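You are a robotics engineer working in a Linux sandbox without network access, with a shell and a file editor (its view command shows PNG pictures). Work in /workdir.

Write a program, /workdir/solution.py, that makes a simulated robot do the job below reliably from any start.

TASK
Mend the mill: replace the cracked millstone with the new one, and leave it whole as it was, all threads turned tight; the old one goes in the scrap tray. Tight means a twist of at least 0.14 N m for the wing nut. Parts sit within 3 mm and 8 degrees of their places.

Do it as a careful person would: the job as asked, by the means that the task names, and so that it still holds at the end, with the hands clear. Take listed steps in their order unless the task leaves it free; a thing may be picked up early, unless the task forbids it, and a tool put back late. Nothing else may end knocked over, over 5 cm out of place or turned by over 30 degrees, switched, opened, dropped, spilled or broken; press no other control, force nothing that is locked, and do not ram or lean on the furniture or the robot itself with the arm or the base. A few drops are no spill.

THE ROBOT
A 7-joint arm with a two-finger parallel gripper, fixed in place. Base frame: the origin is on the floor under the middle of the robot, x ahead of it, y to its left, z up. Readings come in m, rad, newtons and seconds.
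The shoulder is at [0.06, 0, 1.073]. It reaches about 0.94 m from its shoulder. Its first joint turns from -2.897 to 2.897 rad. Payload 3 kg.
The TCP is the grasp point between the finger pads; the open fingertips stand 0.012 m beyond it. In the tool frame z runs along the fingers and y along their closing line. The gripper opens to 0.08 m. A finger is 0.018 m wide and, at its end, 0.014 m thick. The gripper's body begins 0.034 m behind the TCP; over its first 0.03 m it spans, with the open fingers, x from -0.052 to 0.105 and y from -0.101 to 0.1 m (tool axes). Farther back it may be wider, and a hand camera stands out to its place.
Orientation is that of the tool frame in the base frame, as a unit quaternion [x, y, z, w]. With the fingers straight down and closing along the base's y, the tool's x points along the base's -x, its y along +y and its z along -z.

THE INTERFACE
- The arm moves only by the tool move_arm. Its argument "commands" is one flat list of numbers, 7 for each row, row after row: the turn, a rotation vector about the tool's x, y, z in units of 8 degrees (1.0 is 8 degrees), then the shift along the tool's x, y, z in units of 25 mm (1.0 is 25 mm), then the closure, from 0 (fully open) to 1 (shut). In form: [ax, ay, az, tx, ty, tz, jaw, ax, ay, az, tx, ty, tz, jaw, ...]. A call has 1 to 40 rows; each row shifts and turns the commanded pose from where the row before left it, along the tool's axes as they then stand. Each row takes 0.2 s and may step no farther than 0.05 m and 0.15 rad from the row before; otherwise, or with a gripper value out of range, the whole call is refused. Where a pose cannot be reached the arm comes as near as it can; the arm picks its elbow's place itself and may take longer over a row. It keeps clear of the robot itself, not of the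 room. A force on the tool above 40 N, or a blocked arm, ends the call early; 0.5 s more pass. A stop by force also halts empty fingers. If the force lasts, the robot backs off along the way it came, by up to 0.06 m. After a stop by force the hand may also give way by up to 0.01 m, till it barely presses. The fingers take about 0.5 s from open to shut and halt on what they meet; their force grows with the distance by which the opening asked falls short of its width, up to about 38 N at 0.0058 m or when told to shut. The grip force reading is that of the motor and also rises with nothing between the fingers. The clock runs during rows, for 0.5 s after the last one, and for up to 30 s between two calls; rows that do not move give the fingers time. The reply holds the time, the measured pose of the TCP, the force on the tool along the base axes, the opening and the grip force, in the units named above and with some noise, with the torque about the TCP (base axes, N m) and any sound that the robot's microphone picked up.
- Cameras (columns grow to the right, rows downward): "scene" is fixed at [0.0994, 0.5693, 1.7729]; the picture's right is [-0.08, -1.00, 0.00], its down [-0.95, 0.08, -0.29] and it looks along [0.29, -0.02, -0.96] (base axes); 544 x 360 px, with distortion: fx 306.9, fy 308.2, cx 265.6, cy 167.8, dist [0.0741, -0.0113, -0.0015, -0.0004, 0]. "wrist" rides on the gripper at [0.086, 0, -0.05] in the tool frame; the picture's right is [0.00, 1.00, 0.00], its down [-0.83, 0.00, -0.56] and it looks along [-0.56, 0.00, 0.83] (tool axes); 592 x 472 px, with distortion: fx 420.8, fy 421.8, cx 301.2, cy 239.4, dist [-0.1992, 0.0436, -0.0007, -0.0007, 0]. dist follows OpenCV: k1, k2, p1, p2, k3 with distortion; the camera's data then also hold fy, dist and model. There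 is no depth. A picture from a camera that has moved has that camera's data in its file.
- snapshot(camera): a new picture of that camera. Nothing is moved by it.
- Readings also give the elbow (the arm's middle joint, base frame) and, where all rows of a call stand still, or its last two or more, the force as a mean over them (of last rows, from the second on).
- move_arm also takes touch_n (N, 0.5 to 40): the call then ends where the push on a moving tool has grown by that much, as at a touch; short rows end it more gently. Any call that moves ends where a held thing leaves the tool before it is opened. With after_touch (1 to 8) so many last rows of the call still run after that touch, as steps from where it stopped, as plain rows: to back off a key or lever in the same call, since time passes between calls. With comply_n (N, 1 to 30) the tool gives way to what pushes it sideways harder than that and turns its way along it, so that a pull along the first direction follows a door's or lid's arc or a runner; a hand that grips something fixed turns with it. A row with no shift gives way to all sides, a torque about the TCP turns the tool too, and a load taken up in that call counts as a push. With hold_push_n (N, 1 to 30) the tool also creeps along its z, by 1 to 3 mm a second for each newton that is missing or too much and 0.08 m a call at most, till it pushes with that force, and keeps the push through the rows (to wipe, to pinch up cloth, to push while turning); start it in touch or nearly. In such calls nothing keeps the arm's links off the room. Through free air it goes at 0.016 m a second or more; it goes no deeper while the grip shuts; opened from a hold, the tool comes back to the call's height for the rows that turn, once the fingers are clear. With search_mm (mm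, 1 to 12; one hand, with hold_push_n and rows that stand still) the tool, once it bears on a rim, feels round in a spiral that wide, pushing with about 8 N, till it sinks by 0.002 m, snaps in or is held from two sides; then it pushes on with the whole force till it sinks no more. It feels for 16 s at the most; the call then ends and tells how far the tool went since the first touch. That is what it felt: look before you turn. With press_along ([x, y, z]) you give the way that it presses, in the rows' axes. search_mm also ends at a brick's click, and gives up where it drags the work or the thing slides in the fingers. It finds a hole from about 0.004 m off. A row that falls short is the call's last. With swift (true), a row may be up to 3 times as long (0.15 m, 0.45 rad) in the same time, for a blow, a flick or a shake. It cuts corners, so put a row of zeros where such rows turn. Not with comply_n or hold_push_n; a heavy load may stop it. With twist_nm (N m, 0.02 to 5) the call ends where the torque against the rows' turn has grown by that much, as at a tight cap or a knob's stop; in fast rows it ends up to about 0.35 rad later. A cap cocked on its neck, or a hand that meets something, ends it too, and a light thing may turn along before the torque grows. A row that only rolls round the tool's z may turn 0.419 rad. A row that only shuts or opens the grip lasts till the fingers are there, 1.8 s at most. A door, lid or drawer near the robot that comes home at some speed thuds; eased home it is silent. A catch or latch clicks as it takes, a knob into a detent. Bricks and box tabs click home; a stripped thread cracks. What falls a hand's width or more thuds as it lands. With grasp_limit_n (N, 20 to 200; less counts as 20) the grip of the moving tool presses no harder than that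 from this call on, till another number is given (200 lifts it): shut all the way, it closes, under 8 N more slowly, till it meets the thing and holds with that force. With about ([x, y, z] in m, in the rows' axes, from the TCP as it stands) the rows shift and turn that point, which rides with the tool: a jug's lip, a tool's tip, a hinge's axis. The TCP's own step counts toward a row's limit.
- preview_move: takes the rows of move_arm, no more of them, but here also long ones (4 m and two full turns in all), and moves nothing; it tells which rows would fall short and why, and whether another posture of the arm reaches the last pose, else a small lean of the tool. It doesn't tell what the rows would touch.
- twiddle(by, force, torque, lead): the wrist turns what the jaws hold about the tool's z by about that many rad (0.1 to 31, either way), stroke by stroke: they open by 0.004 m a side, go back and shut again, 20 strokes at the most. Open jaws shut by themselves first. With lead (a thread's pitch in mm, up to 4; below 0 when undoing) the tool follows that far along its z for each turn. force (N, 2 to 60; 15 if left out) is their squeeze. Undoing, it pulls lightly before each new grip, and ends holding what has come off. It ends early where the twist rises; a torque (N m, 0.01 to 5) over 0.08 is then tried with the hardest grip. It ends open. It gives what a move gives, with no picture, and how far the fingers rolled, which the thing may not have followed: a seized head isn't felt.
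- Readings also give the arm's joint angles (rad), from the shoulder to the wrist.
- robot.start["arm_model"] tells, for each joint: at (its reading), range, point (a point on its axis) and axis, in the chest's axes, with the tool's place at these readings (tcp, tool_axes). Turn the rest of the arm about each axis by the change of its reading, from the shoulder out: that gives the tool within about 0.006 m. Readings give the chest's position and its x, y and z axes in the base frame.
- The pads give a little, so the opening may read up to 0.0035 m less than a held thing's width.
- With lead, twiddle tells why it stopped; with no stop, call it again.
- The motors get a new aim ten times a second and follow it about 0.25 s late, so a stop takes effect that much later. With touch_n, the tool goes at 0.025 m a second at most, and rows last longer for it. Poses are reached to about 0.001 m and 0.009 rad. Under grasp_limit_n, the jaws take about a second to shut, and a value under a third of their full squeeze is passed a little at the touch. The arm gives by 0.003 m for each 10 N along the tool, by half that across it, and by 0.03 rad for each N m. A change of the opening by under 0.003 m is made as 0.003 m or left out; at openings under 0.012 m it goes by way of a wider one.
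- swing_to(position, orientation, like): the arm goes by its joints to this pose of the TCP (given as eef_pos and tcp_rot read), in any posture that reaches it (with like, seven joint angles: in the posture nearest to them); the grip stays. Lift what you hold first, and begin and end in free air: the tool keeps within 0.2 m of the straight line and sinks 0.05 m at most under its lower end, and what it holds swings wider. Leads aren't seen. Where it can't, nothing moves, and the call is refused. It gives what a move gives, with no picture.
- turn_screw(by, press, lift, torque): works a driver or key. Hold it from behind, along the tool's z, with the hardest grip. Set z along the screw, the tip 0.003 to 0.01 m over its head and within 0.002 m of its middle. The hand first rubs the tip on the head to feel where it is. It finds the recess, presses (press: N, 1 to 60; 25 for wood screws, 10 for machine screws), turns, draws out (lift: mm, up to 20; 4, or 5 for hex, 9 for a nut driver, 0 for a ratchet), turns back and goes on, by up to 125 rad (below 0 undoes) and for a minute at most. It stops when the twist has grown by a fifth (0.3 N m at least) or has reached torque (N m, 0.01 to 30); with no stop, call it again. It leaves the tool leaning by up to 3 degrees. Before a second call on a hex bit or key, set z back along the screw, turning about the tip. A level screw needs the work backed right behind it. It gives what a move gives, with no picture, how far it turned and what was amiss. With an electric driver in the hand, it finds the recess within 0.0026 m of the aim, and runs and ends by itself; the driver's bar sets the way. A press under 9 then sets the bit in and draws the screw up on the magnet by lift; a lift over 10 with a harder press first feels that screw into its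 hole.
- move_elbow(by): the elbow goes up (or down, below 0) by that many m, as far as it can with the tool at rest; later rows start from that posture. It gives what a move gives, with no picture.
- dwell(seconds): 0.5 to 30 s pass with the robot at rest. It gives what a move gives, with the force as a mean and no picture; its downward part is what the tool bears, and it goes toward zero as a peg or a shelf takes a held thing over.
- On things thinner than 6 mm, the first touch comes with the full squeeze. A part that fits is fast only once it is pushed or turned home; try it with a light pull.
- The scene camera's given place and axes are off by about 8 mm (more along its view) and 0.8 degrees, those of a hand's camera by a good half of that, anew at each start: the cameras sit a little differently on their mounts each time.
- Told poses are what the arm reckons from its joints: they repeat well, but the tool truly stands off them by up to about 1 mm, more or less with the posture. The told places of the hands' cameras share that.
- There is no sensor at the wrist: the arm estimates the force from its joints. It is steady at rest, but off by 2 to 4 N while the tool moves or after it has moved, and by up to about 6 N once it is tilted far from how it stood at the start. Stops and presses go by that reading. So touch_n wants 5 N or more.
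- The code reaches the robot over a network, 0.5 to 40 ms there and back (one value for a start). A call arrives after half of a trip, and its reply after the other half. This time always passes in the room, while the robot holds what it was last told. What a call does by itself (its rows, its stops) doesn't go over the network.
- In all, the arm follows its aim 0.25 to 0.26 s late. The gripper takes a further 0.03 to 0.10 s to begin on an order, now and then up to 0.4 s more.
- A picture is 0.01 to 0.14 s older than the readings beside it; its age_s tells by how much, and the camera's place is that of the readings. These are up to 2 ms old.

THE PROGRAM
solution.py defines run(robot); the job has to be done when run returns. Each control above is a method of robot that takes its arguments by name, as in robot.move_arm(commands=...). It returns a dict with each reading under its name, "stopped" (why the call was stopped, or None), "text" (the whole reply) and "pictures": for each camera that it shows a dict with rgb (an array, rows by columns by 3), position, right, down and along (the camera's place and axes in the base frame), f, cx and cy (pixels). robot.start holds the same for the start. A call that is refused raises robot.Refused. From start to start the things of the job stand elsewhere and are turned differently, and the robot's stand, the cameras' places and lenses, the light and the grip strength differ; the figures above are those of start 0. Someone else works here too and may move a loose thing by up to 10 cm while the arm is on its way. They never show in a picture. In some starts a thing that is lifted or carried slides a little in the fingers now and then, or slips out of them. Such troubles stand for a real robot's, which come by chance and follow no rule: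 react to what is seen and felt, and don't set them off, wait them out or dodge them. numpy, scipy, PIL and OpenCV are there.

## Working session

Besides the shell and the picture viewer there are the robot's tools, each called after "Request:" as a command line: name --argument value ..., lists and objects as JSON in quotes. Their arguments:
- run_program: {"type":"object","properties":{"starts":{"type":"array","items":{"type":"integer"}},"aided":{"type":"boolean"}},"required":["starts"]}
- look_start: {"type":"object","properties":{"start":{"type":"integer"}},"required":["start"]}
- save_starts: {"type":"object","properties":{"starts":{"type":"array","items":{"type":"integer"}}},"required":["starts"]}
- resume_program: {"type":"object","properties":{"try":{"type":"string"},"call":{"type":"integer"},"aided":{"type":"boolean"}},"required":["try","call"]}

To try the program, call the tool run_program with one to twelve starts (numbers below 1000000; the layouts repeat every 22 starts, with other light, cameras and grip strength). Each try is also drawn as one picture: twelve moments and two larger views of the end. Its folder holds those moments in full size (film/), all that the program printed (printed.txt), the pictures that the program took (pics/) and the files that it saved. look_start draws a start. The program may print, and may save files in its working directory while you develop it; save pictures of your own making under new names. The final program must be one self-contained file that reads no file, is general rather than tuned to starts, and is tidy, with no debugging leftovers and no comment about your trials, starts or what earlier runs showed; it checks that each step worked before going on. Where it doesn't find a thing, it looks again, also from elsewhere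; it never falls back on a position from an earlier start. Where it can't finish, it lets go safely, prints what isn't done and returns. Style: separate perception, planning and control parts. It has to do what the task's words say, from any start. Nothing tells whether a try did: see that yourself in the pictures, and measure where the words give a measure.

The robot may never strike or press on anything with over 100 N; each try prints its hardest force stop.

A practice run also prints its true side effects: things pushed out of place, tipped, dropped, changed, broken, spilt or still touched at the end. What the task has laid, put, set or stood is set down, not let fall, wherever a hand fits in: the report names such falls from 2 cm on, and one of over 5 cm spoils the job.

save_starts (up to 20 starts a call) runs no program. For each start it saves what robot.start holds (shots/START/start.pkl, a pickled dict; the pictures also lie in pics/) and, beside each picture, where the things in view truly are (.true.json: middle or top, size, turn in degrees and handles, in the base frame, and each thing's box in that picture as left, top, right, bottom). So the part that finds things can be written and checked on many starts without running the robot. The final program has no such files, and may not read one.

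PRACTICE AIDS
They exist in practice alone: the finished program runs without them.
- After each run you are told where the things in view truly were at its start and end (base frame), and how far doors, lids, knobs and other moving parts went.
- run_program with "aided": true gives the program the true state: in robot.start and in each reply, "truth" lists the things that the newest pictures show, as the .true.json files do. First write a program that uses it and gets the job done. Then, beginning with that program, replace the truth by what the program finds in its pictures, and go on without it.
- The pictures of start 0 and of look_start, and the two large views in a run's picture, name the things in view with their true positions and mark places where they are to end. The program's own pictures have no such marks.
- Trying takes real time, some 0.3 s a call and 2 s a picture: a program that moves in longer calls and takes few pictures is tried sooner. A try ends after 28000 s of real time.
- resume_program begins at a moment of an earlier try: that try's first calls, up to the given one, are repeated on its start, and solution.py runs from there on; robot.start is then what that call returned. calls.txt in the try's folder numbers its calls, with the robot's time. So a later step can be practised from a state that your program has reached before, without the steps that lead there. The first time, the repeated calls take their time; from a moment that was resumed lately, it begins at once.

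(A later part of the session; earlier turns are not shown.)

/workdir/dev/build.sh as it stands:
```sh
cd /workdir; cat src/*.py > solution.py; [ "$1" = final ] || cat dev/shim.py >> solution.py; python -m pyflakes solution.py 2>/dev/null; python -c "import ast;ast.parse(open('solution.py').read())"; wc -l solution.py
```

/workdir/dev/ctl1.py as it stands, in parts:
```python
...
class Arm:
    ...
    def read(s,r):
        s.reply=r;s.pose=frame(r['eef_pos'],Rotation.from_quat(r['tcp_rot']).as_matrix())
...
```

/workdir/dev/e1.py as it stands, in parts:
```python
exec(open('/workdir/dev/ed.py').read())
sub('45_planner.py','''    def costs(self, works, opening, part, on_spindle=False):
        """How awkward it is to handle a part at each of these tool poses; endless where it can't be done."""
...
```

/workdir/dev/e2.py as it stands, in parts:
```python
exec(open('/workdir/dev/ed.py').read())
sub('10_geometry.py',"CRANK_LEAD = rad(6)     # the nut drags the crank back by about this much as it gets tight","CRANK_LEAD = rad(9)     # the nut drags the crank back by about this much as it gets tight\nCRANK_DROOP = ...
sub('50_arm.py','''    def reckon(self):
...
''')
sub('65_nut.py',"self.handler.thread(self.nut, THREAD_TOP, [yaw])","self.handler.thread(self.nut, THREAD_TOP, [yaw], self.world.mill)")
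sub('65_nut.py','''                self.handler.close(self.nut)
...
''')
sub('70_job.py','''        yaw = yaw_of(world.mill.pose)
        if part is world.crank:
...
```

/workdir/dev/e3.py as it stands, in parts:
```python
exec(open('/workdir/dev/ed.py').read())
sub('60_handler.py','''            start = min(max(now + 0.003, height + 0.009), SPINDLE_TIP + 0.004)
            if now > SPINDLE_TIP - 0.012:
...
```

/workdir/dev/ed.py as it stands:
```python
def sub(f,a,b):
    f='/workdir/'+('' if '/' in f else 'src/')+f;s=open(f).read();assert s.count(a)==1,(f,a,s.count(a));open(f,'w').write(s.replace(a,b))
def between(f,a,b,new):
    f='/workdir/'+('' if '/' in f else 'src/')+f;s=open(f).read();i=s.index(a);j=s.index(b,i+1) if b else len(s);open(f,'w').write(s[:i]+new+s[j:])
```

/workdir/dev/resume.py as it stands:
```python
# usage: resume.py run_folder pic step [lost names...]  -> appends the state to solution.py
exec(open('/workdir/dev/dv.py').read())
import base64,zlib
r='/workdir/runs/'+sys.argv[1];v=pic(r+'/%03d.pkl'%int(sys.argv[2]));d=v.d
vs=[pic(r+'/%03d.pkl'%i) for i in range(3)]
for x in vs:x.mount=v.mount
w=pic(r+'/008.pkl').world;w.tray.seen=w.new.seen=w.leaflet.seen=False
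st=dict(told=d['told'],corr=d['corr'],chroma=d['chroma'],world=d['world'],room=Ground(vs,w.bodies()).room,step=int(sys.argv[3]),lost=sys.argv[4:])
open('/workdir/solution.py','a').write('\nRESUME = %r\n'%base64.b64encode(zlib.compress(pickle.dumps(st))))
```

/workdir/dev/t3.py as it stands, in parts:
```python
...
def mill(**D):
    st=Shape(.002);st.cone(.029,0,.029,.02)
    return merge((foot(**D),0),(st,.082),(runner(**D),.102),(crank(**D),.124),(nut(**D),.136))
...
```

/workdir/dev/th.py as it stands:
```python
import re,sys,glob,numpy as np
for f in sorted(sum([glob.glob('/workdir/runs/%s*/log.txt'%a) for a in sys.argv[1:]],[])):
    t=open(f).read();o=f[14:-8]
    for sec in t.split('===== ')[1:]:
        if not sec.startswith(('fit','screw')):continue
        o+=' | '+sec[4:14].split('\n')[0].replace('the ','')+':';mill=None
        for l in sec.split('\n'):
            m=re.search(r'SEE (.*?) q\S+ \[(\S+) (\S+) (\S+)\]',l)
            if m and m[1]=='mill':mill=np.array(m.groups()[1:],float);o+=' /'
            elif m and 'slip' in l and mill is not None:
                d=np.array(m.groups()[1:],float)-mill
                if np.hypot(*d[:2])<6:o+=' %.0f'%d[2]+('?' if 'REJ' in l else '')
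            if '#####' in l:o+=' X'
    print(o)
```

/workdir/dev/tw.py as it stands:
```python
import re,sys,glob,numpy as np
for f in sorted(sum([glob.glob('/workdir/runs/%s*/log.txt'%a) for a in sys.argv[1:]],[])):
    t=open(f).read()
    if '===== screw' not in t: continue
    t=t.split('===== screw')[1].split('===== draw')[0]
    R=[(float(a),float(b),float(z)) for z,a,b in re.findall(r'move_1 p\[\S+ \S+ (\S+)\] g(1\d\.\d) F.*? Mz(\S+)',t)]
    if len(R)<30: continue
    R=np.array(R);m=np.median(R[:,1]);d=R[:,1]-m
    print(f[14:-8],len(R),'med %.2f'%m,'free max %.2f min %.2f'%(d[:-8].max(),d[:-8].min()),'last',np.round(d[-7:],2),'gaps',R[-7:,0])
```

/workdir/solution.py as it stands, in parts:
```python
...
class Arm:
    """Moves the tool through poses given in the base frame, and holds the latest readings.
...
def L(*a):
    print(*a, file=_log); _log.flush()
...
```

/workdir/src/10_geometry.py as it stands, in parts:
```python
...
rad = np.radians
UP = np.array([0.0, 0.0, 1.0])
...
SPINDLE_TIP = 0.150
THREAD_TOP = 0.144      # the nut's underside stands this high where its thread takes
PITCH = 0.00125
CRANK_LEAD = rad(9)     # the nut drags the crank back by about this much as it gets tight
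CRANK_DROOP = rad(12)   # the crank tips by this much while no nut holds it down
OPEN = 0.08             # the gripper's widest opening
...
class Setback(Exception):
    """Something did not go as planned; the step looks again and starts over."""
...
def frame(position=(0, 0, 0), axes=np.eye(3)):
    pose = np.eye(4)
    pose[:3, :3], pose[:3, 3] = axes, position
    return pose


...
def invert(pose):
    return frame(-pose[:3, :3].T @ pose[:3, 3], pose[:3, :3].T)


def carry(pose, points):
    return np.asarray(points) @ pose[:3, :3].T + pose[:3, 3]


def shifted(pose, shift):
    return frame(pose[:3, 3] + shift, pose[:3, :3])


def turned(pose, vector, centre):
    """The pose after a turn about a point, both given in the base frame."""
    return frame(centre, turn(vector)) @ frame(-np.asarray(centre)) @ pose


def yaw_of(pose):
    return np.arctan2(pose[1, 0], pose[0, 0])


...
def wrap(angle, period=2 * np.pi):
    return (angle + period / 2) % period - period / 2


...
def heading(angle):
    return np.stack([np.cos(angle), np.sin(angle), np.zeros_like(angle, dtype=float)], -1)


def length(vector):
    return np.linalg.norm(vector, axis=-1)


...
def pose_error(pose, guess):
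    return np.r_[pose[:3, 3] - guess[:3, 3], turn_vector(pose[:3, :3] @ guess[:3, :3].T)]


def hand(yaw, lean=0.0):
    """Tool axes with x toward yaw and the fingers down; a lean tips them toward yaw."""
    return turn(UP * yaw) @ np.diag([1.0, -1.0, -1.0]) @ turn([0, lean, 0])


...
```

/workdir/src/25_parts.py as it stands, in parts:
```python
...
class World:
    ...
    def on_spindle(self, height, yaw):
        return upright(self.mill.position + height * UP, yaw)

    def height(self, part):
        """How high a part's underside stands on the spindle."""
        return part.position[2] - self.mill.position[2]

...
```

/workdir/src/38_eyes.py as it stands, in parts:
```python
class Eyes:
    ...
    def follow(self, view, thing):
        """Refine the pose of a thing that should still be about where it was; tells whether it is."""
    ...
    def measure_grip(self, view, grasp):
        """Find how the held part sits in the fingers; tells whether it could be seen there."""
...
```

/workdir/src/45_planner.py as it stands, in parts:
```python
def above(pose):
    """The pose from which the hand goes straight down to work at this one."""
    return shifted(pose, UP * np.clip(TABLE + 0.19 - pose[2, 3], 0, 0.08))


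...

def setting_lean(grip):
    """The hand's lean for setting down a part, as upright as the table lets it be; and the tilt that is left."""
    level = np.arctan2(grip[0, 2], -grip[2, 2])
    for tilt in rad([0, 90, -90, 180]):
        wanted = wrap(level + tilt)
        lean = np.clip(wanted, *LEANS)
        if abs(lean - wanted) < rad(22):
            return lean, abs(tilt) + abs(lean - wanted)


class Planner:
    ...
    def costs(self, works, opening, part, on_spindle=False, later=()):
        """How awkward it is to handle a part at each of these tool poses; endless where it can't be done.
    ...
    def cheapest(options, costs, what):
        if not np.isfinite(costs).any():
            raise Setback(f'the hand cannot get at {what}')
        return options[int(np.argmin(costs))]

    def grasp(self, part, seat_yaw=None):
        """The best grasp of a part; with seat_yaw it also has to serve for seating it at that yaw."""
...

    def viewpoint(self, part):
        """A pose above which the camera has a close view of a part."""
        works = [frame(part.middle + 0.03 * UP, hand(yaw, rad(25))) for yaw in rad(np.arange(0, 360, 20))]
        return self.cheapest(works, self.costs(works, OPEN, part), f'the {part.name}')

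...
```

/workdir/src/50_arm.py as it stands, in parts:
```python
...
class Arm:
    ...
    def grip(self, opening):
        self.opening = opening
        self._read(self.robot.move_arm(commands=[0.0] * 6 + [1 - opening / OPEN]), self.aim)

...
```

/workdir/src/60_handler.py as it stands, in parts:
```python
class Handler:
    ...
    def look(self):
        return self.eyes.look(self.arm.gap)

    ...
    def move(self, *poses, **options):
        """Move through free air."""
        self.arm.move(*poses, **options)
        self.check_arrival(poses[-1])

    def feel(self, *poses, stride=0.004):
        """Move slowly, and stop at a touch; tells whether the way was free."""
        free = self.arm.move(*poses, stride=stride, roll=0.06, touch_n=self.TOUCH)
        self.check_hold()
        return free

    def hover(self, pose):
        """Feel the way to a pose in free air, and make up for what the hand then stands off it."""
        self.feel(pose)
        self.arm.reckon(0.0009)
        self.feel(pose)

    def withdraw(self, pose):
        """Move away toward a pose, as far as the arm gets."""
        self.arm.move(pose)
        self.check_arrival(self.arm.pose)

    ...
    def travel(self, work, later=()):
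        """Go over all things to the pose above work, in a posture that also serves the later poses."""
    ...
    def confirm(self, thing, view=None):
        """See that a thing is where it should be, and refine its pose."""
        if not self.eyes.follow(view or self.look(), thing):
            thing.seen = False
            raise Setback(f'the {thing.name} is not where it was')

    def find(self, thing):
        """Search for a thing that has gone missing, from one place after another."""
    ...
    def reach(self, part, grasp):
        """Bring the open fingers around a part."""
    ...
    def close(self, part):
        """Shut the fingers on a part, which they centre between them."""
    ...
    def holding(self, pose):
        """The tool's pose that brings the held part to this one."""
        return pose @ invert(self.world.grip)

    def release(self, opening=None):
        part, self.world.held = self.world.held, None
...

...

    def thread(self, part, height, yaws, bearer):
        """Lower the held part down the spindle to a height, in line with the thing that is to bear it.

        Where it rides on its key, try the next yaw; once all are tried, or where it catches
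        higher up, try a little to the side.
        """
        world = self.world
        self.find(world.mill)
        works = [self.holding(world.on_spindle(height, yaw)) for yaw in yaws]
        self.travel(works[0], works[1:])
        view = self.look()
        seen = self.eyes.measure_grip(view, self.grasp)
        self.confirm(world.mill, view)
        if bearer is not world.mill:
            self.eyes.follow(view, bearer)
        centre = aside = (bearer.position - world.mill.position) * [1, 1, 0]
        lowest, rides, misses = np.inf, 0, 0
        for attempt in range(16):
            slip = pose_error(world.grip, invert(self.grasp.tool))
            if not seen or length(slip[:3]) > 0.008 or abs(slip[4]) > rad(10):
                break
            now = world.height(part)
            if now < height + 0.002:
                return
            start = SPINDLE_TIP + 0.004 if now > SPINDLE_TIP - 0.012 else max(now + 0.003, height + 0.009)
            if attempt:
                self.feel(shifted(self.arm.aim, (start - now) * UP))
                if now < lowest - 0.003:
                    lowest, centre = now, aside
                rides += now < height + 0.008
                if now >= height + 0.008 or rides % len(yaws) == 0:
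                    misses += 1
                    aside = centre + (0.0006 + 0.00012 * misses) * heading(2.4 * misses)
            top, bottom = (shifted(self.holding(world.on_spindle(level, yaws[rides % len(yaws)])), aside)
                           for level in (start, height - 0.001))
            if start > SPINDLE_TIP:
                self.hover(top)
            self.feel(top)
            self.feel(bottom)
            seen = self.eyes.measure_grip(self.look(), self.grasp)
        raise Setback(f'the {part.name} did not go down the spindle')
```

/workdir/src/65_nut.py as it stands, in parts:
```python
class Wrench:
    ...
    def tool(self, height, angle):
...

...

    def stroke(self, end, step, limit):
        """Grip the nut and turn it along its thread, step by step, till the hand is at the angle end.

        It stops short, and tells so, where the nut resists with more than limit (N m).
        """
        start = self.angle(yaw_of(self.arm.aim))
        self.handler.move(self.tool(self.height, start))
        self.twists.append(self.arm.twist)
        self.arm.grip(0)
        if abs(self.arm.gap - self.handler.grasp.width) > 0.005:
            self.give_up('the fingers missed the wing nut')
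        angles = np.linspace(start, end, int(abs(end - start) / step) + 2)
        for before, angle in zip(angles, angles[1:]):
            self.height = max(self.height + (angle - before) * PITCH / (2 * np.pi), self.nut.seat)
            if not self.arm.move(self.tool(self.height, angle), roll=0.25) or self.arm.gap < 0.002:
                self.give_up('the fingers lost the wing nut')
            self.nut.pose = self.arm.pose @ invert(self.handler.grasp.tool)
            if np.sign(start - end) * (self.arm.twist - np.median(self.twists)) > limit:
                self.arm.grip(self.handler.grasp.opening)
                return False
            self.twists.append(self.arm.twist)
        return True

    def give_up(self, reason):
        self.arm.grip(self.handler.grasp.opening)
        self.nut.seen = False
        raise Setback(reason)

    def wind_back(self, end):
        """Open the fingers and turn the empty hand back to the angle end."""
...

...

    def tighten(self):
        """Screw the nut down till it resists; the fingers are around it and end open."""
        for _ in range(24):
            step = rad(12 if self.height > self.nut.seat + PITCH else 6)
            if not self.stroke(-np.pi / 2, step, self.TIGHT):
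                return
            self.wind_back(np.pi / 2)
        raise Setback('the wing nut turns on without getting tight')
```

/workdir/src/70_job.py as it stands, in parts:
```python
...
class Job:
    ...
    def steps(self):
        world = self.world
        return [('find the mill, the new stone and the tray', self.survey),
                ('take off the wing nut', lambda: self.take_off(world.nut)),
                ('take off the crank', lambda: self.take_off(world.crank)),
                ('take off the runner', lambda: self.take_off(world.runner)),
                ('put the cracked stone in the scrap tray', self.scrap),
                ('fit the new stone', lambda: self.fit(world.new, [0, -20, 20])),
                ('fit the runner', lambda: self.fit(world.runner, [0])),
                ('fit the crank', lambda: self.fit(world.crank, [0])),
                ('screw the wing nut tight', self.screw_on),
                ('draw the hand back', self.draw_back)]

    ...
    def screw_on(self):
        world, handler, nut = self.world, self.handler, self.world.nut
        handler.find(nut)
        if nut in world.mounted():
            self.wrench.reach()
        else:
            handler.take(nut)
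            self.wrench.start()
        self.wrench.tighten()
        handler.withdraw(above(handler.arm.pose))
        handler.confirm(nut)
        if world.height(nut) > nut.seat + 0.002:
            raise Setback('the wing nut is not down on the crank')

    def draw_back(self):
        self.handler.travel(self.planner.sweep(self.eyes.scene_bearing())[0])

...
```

```bash
cd /workdir && python dev/tw.py runs/033_start*; python dev/th.py runs/033_start*; tail -45 runs/033_start34/log.txt | cut -c1-170
```

```text
c569 t721.2 move_1 p[621.3 -8.2 893.8] g15.9 F[1, -1, -2] Mz0.07 q3 0.12 q7 -2.04  
c570 t721.9 move_1 p[621.3 -8.3 893.7] g15.9 F[1, 1, 0] Mz0.14 q3 0.11 q7 -1.94  
c571 t722.7 move_1 p[621.2 -8.3 893.7] g15.9 F[1, 1, -1] Mz0.08 q3 0.09 q7 -1.84  
c572 t723.4 move_1 p[621.1 -8.3 893.7] g15.9 F[1, 0, -2] Mz0.02 q3 0.08 q7 -1.74  
c573 t724.1 move_1 p[621.1 -8.3 893.7] g15.9 F[2, -1, -2] Mz0.06 q3 0.07 q7 -1.64  
c574 t724.9 move_1 p[621.0 -8.3 893.6] g15.9 F[3, 0, -2] Mz-0.07 q3 0.05 q7 -1.54  
c575 t725.6 move_1 p[621.0 -8.3 893.6] g15.9 F[-2, 2, -1] Mz0.01 q3 0.04 q7 -1.44  
c576 t726.4 move_1 p[620.9 -8.3 893.6] g15.9 F[0, -1, -2] Mz0.10 q3 0.02 q7 -1.34  
c577 t727.1 move_1 p[621.2 -8.1 893.4] g15.9 F[-3, -1, 0] Mz-0.08 q3 0.01 q7 -1.24  
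c578 t727.8 move_1 p[621.2 -8.1 893.3] g15.9 F[-1, 0, -1] Mz0.09 q3 -0.00 q7 -1.14  
c579 t728.6 move_1 p[621.1 -8.1 893.3] g15.9 F[-1, -2, -1] Mz0.15 q3 -0.02 q7 -1.04  
c580 t729.3 move_1 p[621.1 -8.0 893.3] g15.9 F[-3, 0, 0] Mz0.07 q3 -0.03 q7 -0.94  
c581 t730.0 move_1 p[621.0 -8.0 893.3] g15.9 F[-2, 1, 1] Mz0.02 q3 -0.05 q7 -0.84  
c582 t730.8 move_1 p[620.9 -7.9 893.3] g15.9 F[-2, 0, 0] Mz0.00 q3 -0.06 q7 -0.74  
c583 t731.5 move_1 p[620.9 -7.9 893.2] g15.9 F[0, -2, 0] Mz0.06 q3 -0.07 q7 -0.64  
c584 t732.2 move_1 p[620.9 -7.8 893.2] g15.9 F[-3, -1, -2] Mz0.09 q3 -0.09 q7 -0.54  
c585 t733.0 move_1 p[620.8 -7.8 893.2] g15.9 F[-1, 0, -1] Mz-0.03 q3 -0.10 q7 -0.44  
c586 t733.7 move_1 p[620.8 -7.7 893.2] g15.9 F[-2, 1, -1] Mz0.01 q3 -0.12 q7 -0.34  
c587 t734.4 move_1 p[620.8 -7.6 893.1] g15.9 F[-1, -2, 1] Mz-0.04 q3 -0.13 q7 -0.24  
c588 t735.2 move_1 p[620.8 -7.6 893.1] g15.9 F[-2, 1, 0] Mz-0.09 q3 -0.14 q7 -0.14  
c589 t735.9 move_1 p[620.5 -7.7 893.2] g15.9 F[-4, -2, 0] Mz-0.02 q3 -0.16 q7 -0.04  
c590 t736.6 move_1 p[620.5 -7.6 893.2] g15.9 F[-3, -1, 0] Mz0.14 q3 -0.22 q7 0.05  
c591 t737.4 move_1 p[620.5 -7.6 893.2] g15.9 F[-3, -3, 0] Mz0.16 q3 -0.23 q7 0.15  
c592 t738.1 move_1 p[620.5 -7.5 893.1] g15.9 F[-3, -1, -1] Mz0.15 q3 -0.25 q7 0.25  
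c593 t738.9 move_1 p[620.6 -7.4 893.1] g15.9 F[-1, 0, 0] Mz0.08 q3 -0.26 q7 0.35  
c594 t739.6 move_1 p[620.6 -7.4 893.1] g15.9 F[-2, 2, 1] Mz0.18 q3 -0.28 q7 0.45  
c595 t740.3 move_1 p[620.7 -7.4 893.1] g15.9 F[-3, 0, 0] Mz0.27 q3 -0.29 q7 0.54  
c596 t741.1 move_1 p[620.8 -7.4 893.1] g15.9 F[-4, 0, 0] Mz0.26 q3 -0.30 q7 0.64  
c597 t742.4 move_1 p[620.9 -7.4 893.1] g59.8 F[0, -2, -1] Mz0.05 q3 -0.30 q7 0.64  
c598 t745.6 move_13 p[621.5 -7.5 893.7] g59.8 F[2, 0, 0] Mz0.02 q3 0.17 q7 -2.35  
c599 t746.3 move_1 p[621.7 -7.7 893.2] g59.8 F[2, -1, -2] Mz0.05 q3 0.17 q7 -2.34  
c600 t747.4 move_1 p[621.6 -7.8 893.2] g15.9 F[2, -2, -2] Mz0.05 q3 0.17 q7 -2.34  
c601 t748.2 move_1 p[621.6 -7.8 893.2] g15.9 F[2, -2, -2] Mz0.27 q3 0.15 q7 -2.25  
c602 t748.9 move_1 p[621.5 -7.7 893.2] g16.1 F[1, -2, -2] Mz0.36 q3 0.14 q7 -2.15  
c603 t749.6 move_1 p[621.5 -7.8 893.2] g16.5 F[4, 0, 0] Mz0.26 q3 0.12 q7 -2.05  
c604 t750.4 move_1 p[621.3 -7.5 893.2] g17.0 F[1, -2, -1] Mz0.90 q3 0.11 q7 -1.97  
c605 t751.3 move_1 p[621.3 -7.5 893.2] g60.0 F[2, -1, -1] Mz-0.06 q3 0.11 q7 -1.94  
c606 t752.2 move_2 p[621.0 -7.5 931.2] g60.0 F[2, -1, -1] Mz-0.19 q3 0.12 q7 -1.94  
c607 pic 050
      SEE wing nut q0.85 [620.8 -8.1 875.4] yaw[-28.1] tilt[0.0] ERR [-1.2 -0.1 -0.4] yaw [-0.1] truetilt 0  
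===== draw the hand back
c608 t754.3 move_4 p[620.2 -7.1 991.5] g60.0 F[1, -1, 0] Mz-0.01 q3 0.12 q7 -1.94  
c609 t756.3 swing p[564.2 -0.4 1102.9] g60.0 F[4, 1, -1] Mz-0.09 [-0.12, -0.13, 0.12, 2.13, -0.0, 1.18, -0.98]  
c610 t758.3 swing p[479.5 6.6 1200.1] g60.0 F[2, 0, -1] Mz-0.10 [0.01, -0.4, 0.0, 2.14, 0.0, 1.47, -0.01]  
##### The mill is mended.
```

```bash
cd /workdir && grep -n -A12 "===== screw" runs/033_start34/log.txt | cut -c1-150; grep -B6 "===== screw" runs/033_start34/log.txt | cut -c1-150; python dev/tw.py 033; python dev/th.py 033
```

```text
388:===== screw the wing nut tight
389-c331 t491.9 move_4 p[642.8 -50.7 989.5] g36.3 F[0, -2, -1] Mz-0.13 q3 -0.00 q7 1.06  
390-c332 t493.9 swing p[612.3 -90.7 993.8] g36.3 F[2, -1, -1] Mz0.03 [-0.18, 0.12, 0.02, 2.14, -0.0, 0.87, 0.13]  
391-c333 t495.8 swing p[578.1 -126.7 995.9] g36.3 F[1, 1, 0] Mz-0.06 [-0.26, 0.04, 0.01, 2.23, 0.02, 0.86, -0.79]  
392-c334 t497.8 swing p[540.3 -159.2 994.8] g36.3 F[0, 0, 0] Mz0.12 [-0.29, -0.03, -0.03, 2.32, 0.01, 0.84, -1.68]  
393-c335 t499.8 swing p[499.5 -187.7 989.9] g36.3 F[2, 3, -1] Mz0.02 [-0.82, -0.11, 0.41, 2.41, 0.05, 0.83, -2.61]  
394-c336 t501.7 move_7 p[499.4 -188.2 835.9] g36.3 F[2, 0, -1] Mz-0.04 q3 0.33 q7 -2.42  
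395-c337 t502.6 move_1 p[499.7 -188.1 835.8] g60.3 F[2, -1, -1] Mz-0.03 q3 0.33 q7 -2.42  
396-c338 pic 046
397-      SEE wing nut q0.89 [499.3 -187.5 739.6] yaw[-55.9] tilt[0.3] ERR [-0.6 -0.5 -0.2] yaw [0.1] truetilt 0  
398-c339 t503.9 move_1 p[499.9 -186.9 835.7] g60.3 F[1, 0, 1] Mz-0.07 q3 0.33 q7 -2.41  
399-c340 t508.4 move_20{'touch_n': 10} p[499.1 -187.5 755.7] g60.3 F[2, 0, -1] Mz0.18 q3 0.20 q7 -2.29  
400-c341 pic 047
      SEE crank q0.85 [622.0 -8.5 864.1] yaw[-73.1] tilt[1.6] ERR [-0.7 -0.7 -1.0] yaw [-0.1] truetilt 1 slip [-0.2 -0.4 -1.5] [-0.1 2.1 0.1] 
c327 t487.5 move_3{'touch_n': 10} p[643.1 -50.4 878.1] g13.3 F[1, -1, -3] Mz0.02 q3 -0.00 q7 1.08  
c328 t488.4 move_1 p[643.1 -50.4 878.2] g36.3 F[1, -1, -2] Mz0.02 q3 -0.00 q7 1.08  
c329 t489.6 move_3 p[643.0 -50.5 929.5] g36.3 F[1, -1, 0] Mz-0.18 q3 -0.00 q7 1.07  
c330 pic 045
      SEE crank q0.81 [621.9 -6.8 865.6] yaw[-66.4] tilt[12.7] ERR [-0.5 -1.0 -3.0] yaw [0.6] truetilt 11  
===== screw the wing nut tight
033_start23 217 med -0.06 free max 0.20 min -0.16 last [0.12 0.12 0.21 0.27 0.4  0.28 0.84] gaps [16.  16.  16.  16.2 16.2 16.6 17.4]
033_start25 218 med 0.15 free max 0.32 min -0.27 last [ 0.12  0.04 -0.21  0.1   0.35  0.27  1.33] gaps [16.9 16.7 16.1 15.7 15.8 16.3 16.9]
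033_start26 220 med 0.17 free max 0.33 min -0.21 last [ 0.05 -0.04  0.02  0.06  0.3   0.58  1.9 ] gaps [16.  16.  16.  16.  16.3 16.8 17.7]
033_start31 218 med -0.09 free max 0.20 min -0.19 last [ 0.01 -0.05  0.1   0.11  0.37  0.44  1.38] gaps [16.5 16.1 15.8 15.8 16.1 16.7 17.4]
033_start33 219 med 0.03 free max 0.30 min -0.20 last [-0.12  0.18  0.26  0.15  0.37  0.43  1.29] gaps [16.3 16.  16.  16.  16.3 16.8 17.5]
033_start34 213 med 0.03 free max 0.19 min -0.23 last [0.24 0.23 0.02 0.24 0.33 0.23 0.87] gaps [15.9 15.9 15.9 15.9 16.1 16.5 17. ]
033_start23 | new st: / 82 | runner: / 102 | crank: / 124 | w wing: / 143
033_start25 | new st: / 82 | runner: / 102 | crank: / 129 130 129 130 X X X 177 / 124 | w wing: / 143
033_start26 | new st: X / 82 | runner: / 103 | crank: / 123 | w wing: / 144
033_start31 | new st: / 87 82 | runner: / 102 | crank: / 124 | w wing: / 144
033_start33 | new st: / 82 | runner: / 102 | crank: / 123 | w wing: / 144
033_start34 | new st: / 82 | runner: X / 102 | crank: / 124 | w wing: / 143
```

```bash
cd /workdir && bash dev/build.sh && python dev/resume.py 033_start34 45 8 && cat > dev/x1.py <<'E'

_mv = Arm.move
CNT = [0]
def _move(self, *p, **k):
    r = _mv(self, *p, **k)
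    if k.get('roll') == 0.25:
        CNT[0] += 1
        if CNT[0] % 8 == 0 or CNT[0] > 195:
            t = self.robot.r.snapshot(camera='scene')['truth']
            L('   TRUE', ' '.join('%s %s y%s t%s;' % (x['name'][:6], x.get('centre'), x['yaw'], x.get('tilt')) for x in t if x['name'] in ('mill crank', 'runner stone', 'wing nut') and 'yaw' in x))
    return r
Arm.move = _move
E
cat dev/x1.py >> solution.py
```

```text
1711 solution.py
```

Request:
resume_program --try "033_start34" --call 330 --aided true

```text
start 34: the program ran to its end; ended at 761 s after 319 calls; force stops 0; side effects: none; picture: runs/034_start34/film.png
truly, at the start (base frame, m): seed mill foot middle [0.624, -0.007, 0.815], turned -73.0 degrees; new millstone middle [0.58, 0.202, 0.75], turned 64.0 degrees; runner stone middle [0.624, -0.007, 0.856], turned -73.0 degrees; mill crank middle [0.637, -0.047, 0.887], turned -73.0 degrees; wing nut middle [0.624, -0.007, 0.888], turned -73.0 degrees; cracked millstone middle [0.624, -0.007, 0.832], turned -73.0 degrees; scrap tray top [0.67, -0.24, 0.744], turned -90.0 degrees
truly, at the end (base frame, m): seed mill foot middle [0.622, -0.008, 0.815], turned -73.0 degrees; new millstone middle [0.621, -0.007, 0.832], turned -14.0 degrees; runner stone middle [0.621, -0.007, 0.856], turned -132.0 degrees; mill crank middle [0.629, -0.048, 0.887], turned -80.0 degrees; wing nut middle [0.622, -0.008, 0.888], turned -45.0 degrees; cracked millstone middle [0.671, -0.24, 0.754], turned 57.0 degrees; scrap tray top [0.67, -0.24, 0.744], turned -90.0 degrees
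The mill is mended.
```

```bash
cd /workdir && grep -B1 TRUE runs/034_start34/log.txt | grep -v '^--' | cut -c1-200 | tail -100
```

```text
c34 t532.0 move_1 p[622.1 -7.9 899.6] g15.9 F[2, 1, -1] Mz-0.01 q3 -0.15 q7 -0.99  
   TRUE runner [0.622, -0.007, 0.856] y-131.0 t0; mill c [0.64, -0.048, 0.883] y-68.0 t11; wing n [0.623, -0.008, 0.896] y-149.0 t0;
c42 t537.9 move_1 p[622.0 -7.4 899.3] g15.9 F[0, 4, -1] Mz0.15 q3 -0.41 q7 0.60  
   TRUE runner [0.622, -0.007, 0.856] y-131.0 t0; mill c [0.639, -0.049, 0.883] y-68.0 t11; wing n [0.623, -0.008, 0.895] y115.0 t0;
c54 t549.8 move_1 p[622.1 -7.8 899.3] g15.9 F[3, -1, 0] Mz0.04 q3 -0.19 q7 -0.79  
   TRUE runner [0.622, -0.007, 0.856] y-131.0 t0; mill c [0.639, -0.049, 0.883] y-68.0 t11; wing n [0.623, -0.008, 0.895] y19.0 t0;
c66 t563.2 move_1 p[622.3 -7.7 899.5] g15.9 F[0, 0, -1] Mz-0.01 q3 0.02 q7 -2.19  
   TRUE runner [0.622, -0.007, 0.856] y-131.0 t0; mill c [0.639, -0.049, 0.883] y-69.0 t12; wing n [0.622, -0.008, 0.895] y-77.0 t0;
c74 t569.1 move_1 p[621.9 -7.6 899.1] g15.9 F[1, -1, -1] Mz0.03 q3 -0.23 q7 -0.59  
   TRUE runner [0.622, -0.007, 0.856] y-131.0 t0; mill c [0.638, -0.049, 0.883] y-69.0 t12; wing n [0.622, -0.008, 0.894] y-173.0 t0;
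c86 t581.2 move_1 p[622.0 -7.6 899.6] g15.7 F[2, 1, -1] Mz0.06 q3 -0.01 q7 -1.99  
   TRUE runner [0.622, -0.007, 0.856] y-131.0 t0; mill c [0.638, -0.049, 0.883] y-69.0 t12; wing n [0.622, -0.007, 0.894] y90.0 t0;
c94 t587.1 move_1 p[621.9 -7.5 899.2] g15.7 F[2, 4, -3] Mz0.11 q3 -0.22 q7 -0.38  
   TRUE runner [0.622, -0.007, 0.856] y-131.0 t0; mill c [0.638, -0.049, 0.883] y-69.0 t12; wing n [0.622, -0.008, 0.894] y-5.0 t0;
c106 t599.2 move_1 p[621.7 -7.0 897.4] g15.9 F[2, 2, -3] Mz-0.10 q3 -0.04 q7 -1.83  
   TRUE runner [0.622, -0.007, 0.856] y-131.0 t0; mill c [0.637, -0.049, 0.883] y-70.0 t11; wing n [0.622, -0.007, 0.893] y-99.0 t0;
c114 t605.1 move_1 p[622.2 -7.4 896.9] g15.9 F[3, 5, 0] Mz0.11 q3 -0.24 q7 -0.32  
   TRUE runner [0.622, -0.007, 0.856] y-131.0 t0; mill c [0.637, -0.049, 0.883] y-72.0 t11; wing n [0.622, -0.007, 0.893] y171.0 t0;
c126 t617.1 move_1 p[621.7 -7.8 897.2] g15.9 F[-1, 0, -1] Mz-0.09 q3 -0.01 q7 -1.78  
   TRUE runner [0.621, -0.007, 0.856] y-131.0 t0; mill c [0.636, -0.049, 0.883] y-73.0 t10; wing n [0.622, -0.007, 0.893] y78.0 t0;
c134 t623.0 move_1 p[621.4 -7.6 896.8] g15.9 F[2, 4, -1] Mz-0.12 q3 -0.27 q7 -0.18  
   TRUE runner [0.621, -0.007, 0.856] y-131.0 t0; mill c [0.635, -0.05, 0.883] y-74.0 t10; wing n [0.622, -0.008, 0.892] y-18.0 t0;
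c146 t635.1 move_1 p[621.6 -8.0 896.9] g15.9 F[1, 0, -2] Mz-0.01 q3 -0.05 q7 -1.58  
   TRUE runner [0.621, -0.007, 0.856] y-131.0 t0; mill c [0.635, -0.05, 0.884] y-74.0 t9; wing n [0.622, -0.008, 0.892] y-114.0 t0;
c154 t641.1 move_1 p[621.5 -7.5 896.6] g15.9 F[0, 3, -1] Mz0.01 q3 -0.32 q7 0.02  
   TRUE runner [0.621, -0.007, 0.856] y-131.0 t0; mill c [0.634, -0.05, 0.884] y-75.0 t9; wing n [0.622, -0.008, 0.892] y150.0 t0;
c166 t653.4 move_1 p[621.3 -8.3 897.0] g15.6 F[0, -2, 2] Mz-0.05 q3 -0.09 q7 -1.39  
   TRUE runner [0.621, -0.007, 0.856] y-132.0 t0; mill c [0.633, -0.05, 0.884] y-75.0 t8; wing n [0.622, -0.008, 0.891] y55.0 t0;
c174 t659.3 move_1 p[620.9 -7.7 896.9] g15.6 F[-3, 0, 5] Mz0.07 q3 -0.31 q7 0.22  
   TRUE runner [0.621, -0.007, 0.856] y-132.0 t0; mill c [0.633, -0.05, 0.884] y-76.0 t8; wing n [0.622, -0.008, 0.891] y-41.0 t0;
c186 t671.5 move_1 p[621.3 -7.8 894.9] g15.9 F[1, 1, -1] Mz-0.05 q3 -0.12 q7 -1.19  
   TRUE runner [0.621, -0.007, 0.856] y-132.0 t0; mill c [0.632, -0.05, 0.884] y-77.0 t7; wing n [0.622, -0.008, 0.891] y-137.0 t0;
c194 t678.2 move_1 p[621.3 -7.6 894.5] g15.9 F[1, 1, -4] Mz-0.03 q3 -0.34 q7 0.41  
   TRUE runner [0.621, -0.007, 0.856] y-132.0 t0; mill c [0.631, -0.049, 0.884] y-77.0 t7; wing n [0.622, -0.008, 0.89] y127.0 t0;
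c206 t690.8 move_1 p[621.5 -7.5 895.3] g15.9 F[2, 0, -1] Mz-0.04 q3 -0.12 q7 -0.98  
   TRUE runner [0.621, -0.007, 0.856] y-132.0 t0; mill c [0.631, -0.049, 0.885] y-77.0 t6; wing n [0.622, -0.008, 0.89] y31.0 t0;
c214 t696.7 move_1 p[621.5 -7.5 895.0] g15.9 F[1, -1, -2] Mz0.07 q3 -0.39 q7 0.61  
   TRUE runner [0.621, -0.007, 0.856] y-132.0 t0; mill c [0.631, -0.049, 0.886] y-78.0 t5; wing n [0.622, -0.008, 0.89] y-65.0 t0;
c226 t708.6 move_1 p[621.4 -7.6 895.0] g15.6 F[0, 2, 2] Mz-0.07 q3 -0.17 q7 -0.79  
   TRUE runner [0.621, -0.007, 0.856] y-132.0 t0; mill c [0.63, -0.049, 0.886] y-78.0 t4; wing n [0.622, -0.008, 0.889] y-161.0 t0;
c238 t720.3 move_1 p[621.5 -7.8 893.5] g15.9 F[1, 2, -1] Mz0.01 q3 0.07 q7 -2.29  
   TRUE runner [0.621, -0.007, 0.856] y-132.0 t0; mill c [0.63, -0.049, 0.886] y-79.0 t3; wing n [0.622, -0.008, 0.889] y110.0 t0;
c246 t726.2 move_1 p[621.4 -7.8 893.3] g15.9 F[2, 4, -2] Mz0.20 q3 -0.08 q7 -1.50  
   TRUE runner [0.621, -0.007, 0.856] y-132.0 t0; mill c [0.629, -0.049, 0.887] y-79.0 t2; wing n [0.622, -0.008, 0.889] y62.0 t0;
c254 t732.1 move_1 p[621.3 -7.8 893.1] g15.9 F[1, 2, -1] Mz0.06 q3 -0.19 q7 -0.70  
   TRUE runner [0.621, -0.007, 0.856] y-132.0 t0; mill c [0.629, -0.049, 0.887] y-80.0 t2; wing n [0.622, -0.008, 0.889] y13.0 t0;
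c262 t738.0 move_1 p[621.4 -7.8 892.6] g15.9 F[1, 2, 0] Mz0.23 q3 -0.30 q7 0.09  
   TRUE runner [0.622, -0.007, 0.856] y-132.0 t0; mill c [0.629, -0.048, 0.887] y-80.0 t2; wing n [0.622, -0.008, 0.889] y-34.0 t0;
c266 t741.0 move_1 p[621.8 -8.0 892.6] g16.7 F[1, -1, -1] Mz0.39 q3 -0.36 q7 0.50  
   TRUE runner [0.622, -0.007, 0.856] y-132.0 t0; mill c [0.629, -0.048, 0.887] y-80.0 t1; wing n [0.622, -0.008, 0.888] y-45.0 t0;
c267 t741.8 move_1 p[621.9 -8.1 892.6] g16.9 F[1, 1, 1] Mz0.20 q3 -0.37 q7 0.60  
   TRUE runner [0.622, -0.007, 0.856] y-132.0 t0; mill c [0.629, -0.048, 0.887] y-80.0 t1; wing n [0.622, -0.008, 0.888] y-45.0 t0;
c272 t749.0 move_1 p[621.6 -8.1 893.4] g16.9 F[2, -1, -2] Mz0.13 q3 0.06 q7 -2.29  
   TRUE runner [0.621, -0.007, 0.856] y-132.0 t0; mill c [0.629, -0.048, 0.887] y-80.0 t1; wing n [0.622, -0.008, 0.888] y-45.0 t0;
c273 t749.7 move_1 p[621.6 -8.1 893.4] g16.7 F[1, 0, 0] Mz0.00 q3 0.04 q7 -2.19  
   TRUE runner [0.621, -0.007, 0.856] y-132.0 t0; mill c [0.629, -0.048, 0.887] y-80.0 t1; wing n [0.622, -0.008, 0.888] y-45.0 t0;
c274 t750.5 move_1 p[621.6 -8.2 893.4] g16.2 F[2, 0, -2] Mz-0.13 q3 0.03 q7 -2.09  
   TRUE runner [0.621, -0.007, 0.856] y-132.0 t0; mill c [0.629, -0.048, 0.887] y-80.0 t1; wing n [0.622, -0.008, 0.888] y-45.0 t0;
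c275 t751.4 move_1 p[621.5 -8.3 893.4] g15.9 F[2, 1, -1] Mz0.14 q3 0.02 q7 -1.99  
   TRUE runner [0.621, -0.007, 0.856] y-132.0 t0; mill c [0.629, -0.048, 0.887] y-80.0 t1; wing n [0.622, -0.008, 0.888] y-45.0 t0;
c276 t752.1 move_1 p[621.4 -8.2 893.4] g15.9 F[1, 0, -1] Mz0.42 q3 0.00 q7 -1.90  
   TRUE runner [0.621, -0.007, 0.856] y-132.0 t0; mill c [0.629, -0.048, 0.887] y-80.0 t1; wing n [0.622, -0.008, 0.888] y-46.0 t0;
c277 t752.9 move_1 p[621.3 -8.1 893.4] g16.5 F[2, -1, 1] Mz0.37 q3 -0.01 q7 -1.80  
   TRUE runner [0.621, -0.007, 0.856] y-132.0 t0; mill c [0.629, -0.048, 0.887] y-80.0 t1; wing n [0.622, -0.008, 0.888] y-46.0 t0;
c278 t753.7 move_1 p[621.3 -7.7 893.5] g17.2 F[2, -2, -2] Mz1.11 q3 -0.02 q7 -1.72  
   TRUE runner [0.621, -0.007, 0.856] y-132.0 t0; mill c [0.629, -0.048, 0.887] y-80.0 t1; wing n [0.622, -0.008, 0.888] y-46.0 t0;
```

```bash
cd /workdir && python dev/th.py 027 028 029 030 031; grep -n -A42 "===== fit the crank" runs/033_start25/log.txt | tail -24 | cut -c1-170
```

```text
027_start1 | new st: / 87 82 | runner: / 102 | crank: / 125 | w wing: / 143 X X
027_start2 | new st: X / 87 88 82 | runner: / 102 | crank: / 108 X X X X X X
027_start3 | new st: / 87 87 82 | runner: X / 114 103 | crank: / 124 | w wing: / 144 X X
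027_start4
027_start5 | new st: / 87 87 86 87 87 82 | runner: / 148 102 | crank: / 123 | w wing: / 149 148 149 148 148 148 148 148 148 X 174 / 148 148 143 X X X X
027_start6
029_start2 | new st: X / 128 88 82 | runner: / 102 | crank: / 129 130 130 124 | w wing: / 144
029_start4 | new st: X X X X X X
029_start5 | new st: / 87 87 86 88 88 86 88 88 82 | runner: / 103 | crank: / 130 130 124 | w wing: / 149 148 144
029_start6 | new st: / X X 162 / 87 87 82 | runner: / 102 | crank: / 130 130 124 | w wing: / 144
030_start10 | new st: / 88 88 82 | runner: / 102 | crank: / 124 | w wing: / 144
030_start14 | new st: / 82 | runner: / 102 | crank: X X / 130 130 130 X 176 / 129 129 129 X 175 / 130 129 130 X 175 / 124 | w wing: / 144
030_start15 | new st: X / 128 128 128 128 127 128 128 128 127 128 128 128 X 162 / 140 143 142 143 82 | runner: / 101 | crank: / 129 129 125 | w wing: / 148 147 143
030_start4 | new st: / 88 82 | runner: / 103 | crank: / 124 X X 176 / 124 | w wing: / 144
030_start7 | new st: / 87 88 82 | runner: / 102 | crank: / 124 | w wing: / 148 143
030_start8 | new st: / 87 88 82 | runner: / 103 | crank: / 124 | w wing: X X X X X X
374-      SEE crank q0.85 [499.8 505.6 915.5] yaw[19.3] tilt[0.4] ERR [0.2 0.2 -0.8] yaw [0.3] truetilt 0 slip [0.3 0.4 0.4] [-0.3 0.1 0.2] 
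375-      SEE mill q0.94 [499.8 506.0 740.5] yaw[19.2] tilt[0.0] ERR [-0.2 1.0 0.5] yaw [0.2] truetilt 0  
376-      SEE runner q0.85 [499.8 505.5 843.0] yaw[19.1] tilt[0.1] ERR [-0.2 0.4 1.0] yaw [0.1] truetilt 0  
377-c327 t469.6 move_6{'touch_n': 10} p[544.3 521.0 909.7] g13.3 F[1, 0, 0] Mz0.13 q3 0.02 q7 0.49  
378-c328 t470.4 move_1{'touch_n': 10} p[544.3 521.0 909.8] g13.3 F[1, 0, 0] Mz0.13 q3 0.02 q7 0.49  
379-c329 t471.1 move_1{'touch_n': 10} p[544.3 521.0 909.7] g13.3 F[1, 0, 0] Mz0.13 q3 0.02 q7 0.49  
380-c330 t473.1 move_8{'touch_n': 10} p[545.2 521.4 881.1] g13.3 F[1, 0, 7] Mz0.32 q3 0.01 q7 0.50  
381-c331 pic 040
382-      SEE crank q0.82 [499.5 505.7 869.6] yaw[19.0] tilt[3.9] ERR [-1.1 0.2 -0.1] yaw [-0.0] truetilt 4 slip [1.3 0.0 -2.9] [1.1 3.5 -0.2] 
383-c332 t474.5 move_1{'touch_n': 10} p[544.9 521.0 882.7] g13.3 F[1, 0, -1] Mz0.22 q3 0.01 q7 0.50  
384-c333 t475.4 move_2{'touch_n': 10} p[543.5 521.1 888.2] g13.3 F[2, -1, -2] Mz0.33 q3 0.01 q7 0.51  
385-c334 t476.5 move_3{'touch_n': 10} p[544.0 521.3 882.1] g13.3 F[0, -2, 8] Mz0.27 q3 0.01 q7 0.51  
386-c335 pic 041
387-      SEE crank q0.80 [498.9 506.4 870.2] yaw[18.6] tilt[2.8] ERR [-0.7 -0.0 0.2] yaw [-0.4] truetilt 3 slip [1.1 0.3 -5.4] [1.2 6.2 0.3] 
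388-c336 t477.9 move_1{'touch_n': 10} p[544.1 521.2 881.9] g13.2 F[1, -1, 4] Mz0.24 q3 0.01 q7 0.51  
389-c337 t478.8 move_2{'touch_n': 10} p[544.4 520.3 888.1] g13.2 F[1, 0, -1] Mz-0.02 q3 -0.00 q7 0.52  
390-c338 t479.9 move_3{'touch_n': 10} p[544.6 520.7 881.3] g13.2 F[2, 1, 6] Mz0.05 q3 0.00 q7 0.52  
391-c339 pic 042
392-      SEE crank q0.79 [500.0 505.1 869.5] yaw[19.1] tilt[3.1] ERR [-0.5 -0.2 0.3] yaw [0.1] truetilt 3 slip [1.2 -0.1 -7.5] [0.3 8.8 0.4] 
393-c340 t481.1 move_1{'touch_n': 10} p[543.8 520.1 881.7] g13.2 F[2, 2, 1] Mz0.06 q3 -0.00 q7 0.53  
394-c341 t482.0 move_2{'touch_n': 10} p[544.1 521.5 888.0] g13.2 F[-1, -1, -1] Mz0.04 q3 -0.03 q7 0.56  
395-c342 t483.4 move_3{'touch_n': 10} p[544.2 521.5 882.1] g13.2 F[2, 0, 4] Mz0.15 q3 -0.03 q7 0.56 stopped in row 3: the force on the tool changed by as much as was aske
396-c343 pic 043
397-      SEE crank q0.83 [499.9 505.9 870.0] yaw[18.9] tilt[2.0] ERR [-0.1 -0.4 0.6] yaw [-0.1] truetilt 2 slip [1.3 -0.2 -9.7] [0.5 10.7 0.4] 
```

```bash
cd /workdir && python - <<'E'
exec(open('dev/ed.py').read())
between('60_handler.py','    def thread(self',None,'''    def thread(self, part, height, yaws, bearer):
        """Lower the held part down the spindle to a height, in line with the thing that is to bear it.

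        It is wiggled past its key and past what has caught it; where it rides on the key, the next yaw is tried.
        """
        world = self.world
        self.find(world.mill)
        works = [self.holding(world.on_spindle(height, yaw)) for yaw in yaws]
        self.travel(works[0], works[1:])
        view = self.look()
        seen = self.eyes.measure_grip(view, self.grasp)
        self.confirm(world.mill, view)
        if bearer is not world.mill:
            self.eyes.follow(view, bearer)
        centre, key, rides = (bearer.position - world.mill.position) * [1, 1, 0], height + KEY, 0
        for attempt in range(12):
            slip = pose_error(world.grip, invert(self.grasp.tool))
            if not seen or length(slip[:3]) > 0.009 or abs(slip[4]) > rad(12):
                break
            now = world.height(part)
            if now < height + 0.002:
                return
            start, catches = SPINDLE_TIP + 0.004, [key]
            if attempt:
                self.feel(shifted(self.arm.aim, 0.004 * UP))
                rides += abs(now - key - 0.0005) < 0.0025
                start, catches = max(now, key) + 0.004, [now, key] if now > key + 0.003 else [key]
            foot = shifted(self.holding(world.on_spindle(0, yaws[rides % len(yaws)])), centre)
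            self.hover(shifted(foot, start * UP))
            way = [point for catch in catches for point in wiggle(catch, min(0.001 + 0.0002 * attempt, 0.002))]
            self.feel(*[shifted(foot, point) for point in way], shifted(foot, (height - 0.001) * UP))
            seen = self.eyes.measure_grip(self.look(), self.grasp)
        raise Setback(f'the {part.name} did not go down the spindle')


''')
sub('10_geometry.py','''PITCH = 0.00125
CRANK_LEAD = rad(9)     # the nut drags the crank back by about this much as it gets tight
''','''KEY = 0.005             # a part that misses its key rides about this much over its seat
PITCH = 0.00125
CRANK_LEAD = rad(7)     # the crank is set ahead by this much, as the nut drags it back on its way down
''')
sub('45_planner.py','''def setting_lean(grip):''','''def wiggle(height, radius):
    """Points that wind twice round an upright axis as they sink past a height."""
    shares = np.linspace(0, 1, 13)
    return radius * heading(4 * np.pi * shares) + np.outer(height + 0.002 - 0.004 * shares, UP)


def setting_lean(grip):''')
sub('45_planner.py','''    def viewpoint(self, part):''','''    def cranking(self, angle):
        """A grasp of the mounted crank's knob that serves for turning it by this angle."""
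        crank = self.world.crank
        knob = carry(crank.pose, crank.crosswise.tool[:3, 3] + 0.006 * UP)
        works = [frame(knob, hand(yaw, lean)) for yaw in rad(np.arange(0, 360, 20)) for lean in rad([-25, 0, 25, 40])]
        later = [turned(work, angle * UP, self.world.mill.position) for work in works]
        work = self.cheapest(works, self.costs(works, crank.crosswise.opening, crank, later=[later]), 'the crank')
        return crank.crosswise._replace(tool=invert(crank.pose) @ work)

    def viewpoint(self, part):''')
between('65_nut.py','    def stroke(self','    def give_up','''    def stroke(self, end, step, limit):
        """Grip the nut and turn it along its thread, step by step, till the hand is at the angle end.

        The steps get small as the nut begins to resist; it stops short, and tells so, at over limit (N m).
        """
        angle = self.angle(yaw_of(self.arm.aim))
        self.handler.move(self.tool(self.height, angle))
        self.twists.append(self.arm.twist)
        self.arm.grip(0)
        if abs(self.arm.gap - self.handler.grasp.width) > 0.005:
            self.give_up('the fingers missed the wing nut')
        resistance = 0
        while abs(end - angle) > rad(1):
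            most = step if resistance < limit / 4 else step / 3
            change = np.clip(end - angle, -most, most)
            angle, self.height = angle + change, max(self.height + change * PITCH / (2 * np.pi), self.nut.seat)
            if not self.arm.move(self.tool(self.height, angle), roll=0.25) or self.arm.gap < 0.002:
                self.give_up('the fingers lost the wing nut')
            self.nut.pose = self.arm.pose @ invert(self.handler.grasp.tool)
            resistance = -np.sign(change) * (self.arm.twist - np.median(self.twists))
            if resistance > limit:
                self.arm.grip(self.handler.grasp.opening)
                return False
            self.twists.append(self.arm.twist)
        return True

''')
between('65_nut.py','    def tighten(self',None,'''    def run_down(self):
        """Screw the nut down till it is within a turn of its seat; the fingers are around it and end open."""
        while self.height > self.nut.seat + PITCH and self.stroke(-np.pi / 2, rad(12), self.TIGHT):
            self.wind_back(np.pi / 2)

    def tighten(self):
        """Screw the nut on till it resists; the fingers end open."""
        self.reach()
        for _ in range(8):
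            if not self.stroke(-np.pi / 2, rad(6), self.TIGHT):
                return
            self.wind_back(np.pi / 2)
        raise Setback('the wing nut turns on without getting tight')


''')
sub('70_job.py','''                ('screw the wing nut tight', self.screw_on),
''','''                ('screw on the wing nut', self.screw_on),
                ('turn the crank to where it stood', self.align_crank),
                ('turn the wing nut tight', self.tighten),
''')
between('70_job.py','        self.wrench.tighten()','    def draw_back','''        self.wrench.run_down()
        handler.withdraw(above(handler.arm.pose))
        handler.confirm(nut)
        if world.height(nut) > nut.seat + 0.004:
            raise Setback('the wing nut has not gone down its thread')
        world.crank.pose = world.on_spindle(world.crank.seat, yaw_of(world.mill.pose))

    def align_crank(self):
        world, handler, crank = self.world, self.handler, self.world.crank
        handler.find(crank)
        handler.reach(crank, self.planner.cranking(CRANK_LEAD))
        for _ in range(3):
            angle = wrap(yaw_of(world.mill.pose) + rad(1) - yaw_of(crank.pose))
            if abs(angle) < rad(2):
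                break
            handler.close(crank)
            handler.feel(turned(handler.arm.aim, angle * UP, world.mill.position))
            handler.release()
            handler.confirm(crank)
        handler.withdraw(above(handler.arm.pose))

    def tighten(self):
        world, handler, nut = self.world, self.handler, self.world.nut
        handler.find(nut)
        self.wrench.tighten()
        handler.withdraw(above(handler.arm.pose))
        handler.confirm(nut)
        if world.height(nut) > nut.seat + 0.002:
            raise Setback('the wing nut is not down on the crank')

''')
E
bash dev/build.sh; python dev/resume.py 033_start25 38 7; grep -n -B4 "===== fit the crank" runs/033_start25/log.txt | cut -c1-120
```

```text
1753 solution.py
351-c308 t444.0 move_1 p[500.1 501.9 858.0] g80.0 F[1, 0, 2] Mz0.38 q3 0.05 q7 1.01  
352-c309 t445.1 move_3 p[499.8 501.6 929.6] g80.0 F[0, 0, -1] Mz0.09 q3 0.03 q7 1.16  
353-c310 pic 036
354-      SEE runner q0.94 [499.2 504.8 841.4] yaw[19.0] tilt[0.0] ERR [-0.8 -0.2 -0.6] yaw [0.0] truetilt 0  
355:===== fit the crank
```

```bash
cd /workdir && bash dev/build.sh; python dev/resume.py 033_start25 36 7
```

```text
1753 solution.py
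```

Request:
resume_program --try "033_start25" --call 310 --aided true

```text
start 25: the program ran to its end; ended at 802 s after 361 calls; force stops 0; side effects: none; picture: runs/035_start25/film.png
truly, at the start (base frame, m): seed mill foot middle [0.5, 0.505, 0.815], turned 19.0 degrees; new millstone middle [0.226, 0.505, 0.75], turned -65.0 degrees; runner stone middle [0.5, 0.505, 0.856], turned 19.0 degrees; mill crank middle [0.54, 0.518, 0.887], turned 19.0 degrees; wing nut middle [0.5, 0.505, 0.888], turned 19.0 degrees; cracked millstone middle [0.5, 0.505, 0.832], turned 19.0 degrees; scrap tray top [0.679, 0.34, 0.744], turned -45.0 degrees
truly, at the end (base frame, m): seed mill foot middle [0.5, 0.505, 0.815], turned 19.0 degrees; new millstone middle [0.5, 0.506, 0.832], turned 79.0 degrees; runner stone middle [0.499, 0.505, 0.856], turned 20.0 degrees; mill crank middle [0.539, 0.518, 0.887], turned 17.0 degrees; wing nut middle [0.5, 0.505, 0.888], turned -173.0 degrees; cracked millstone middle [0.679, 0.34, 0.754], turned -174.0 degrees; scrap tray top [0.679, 0.34, 0.744], turned -45.0 degrees
The mill is mended.
```

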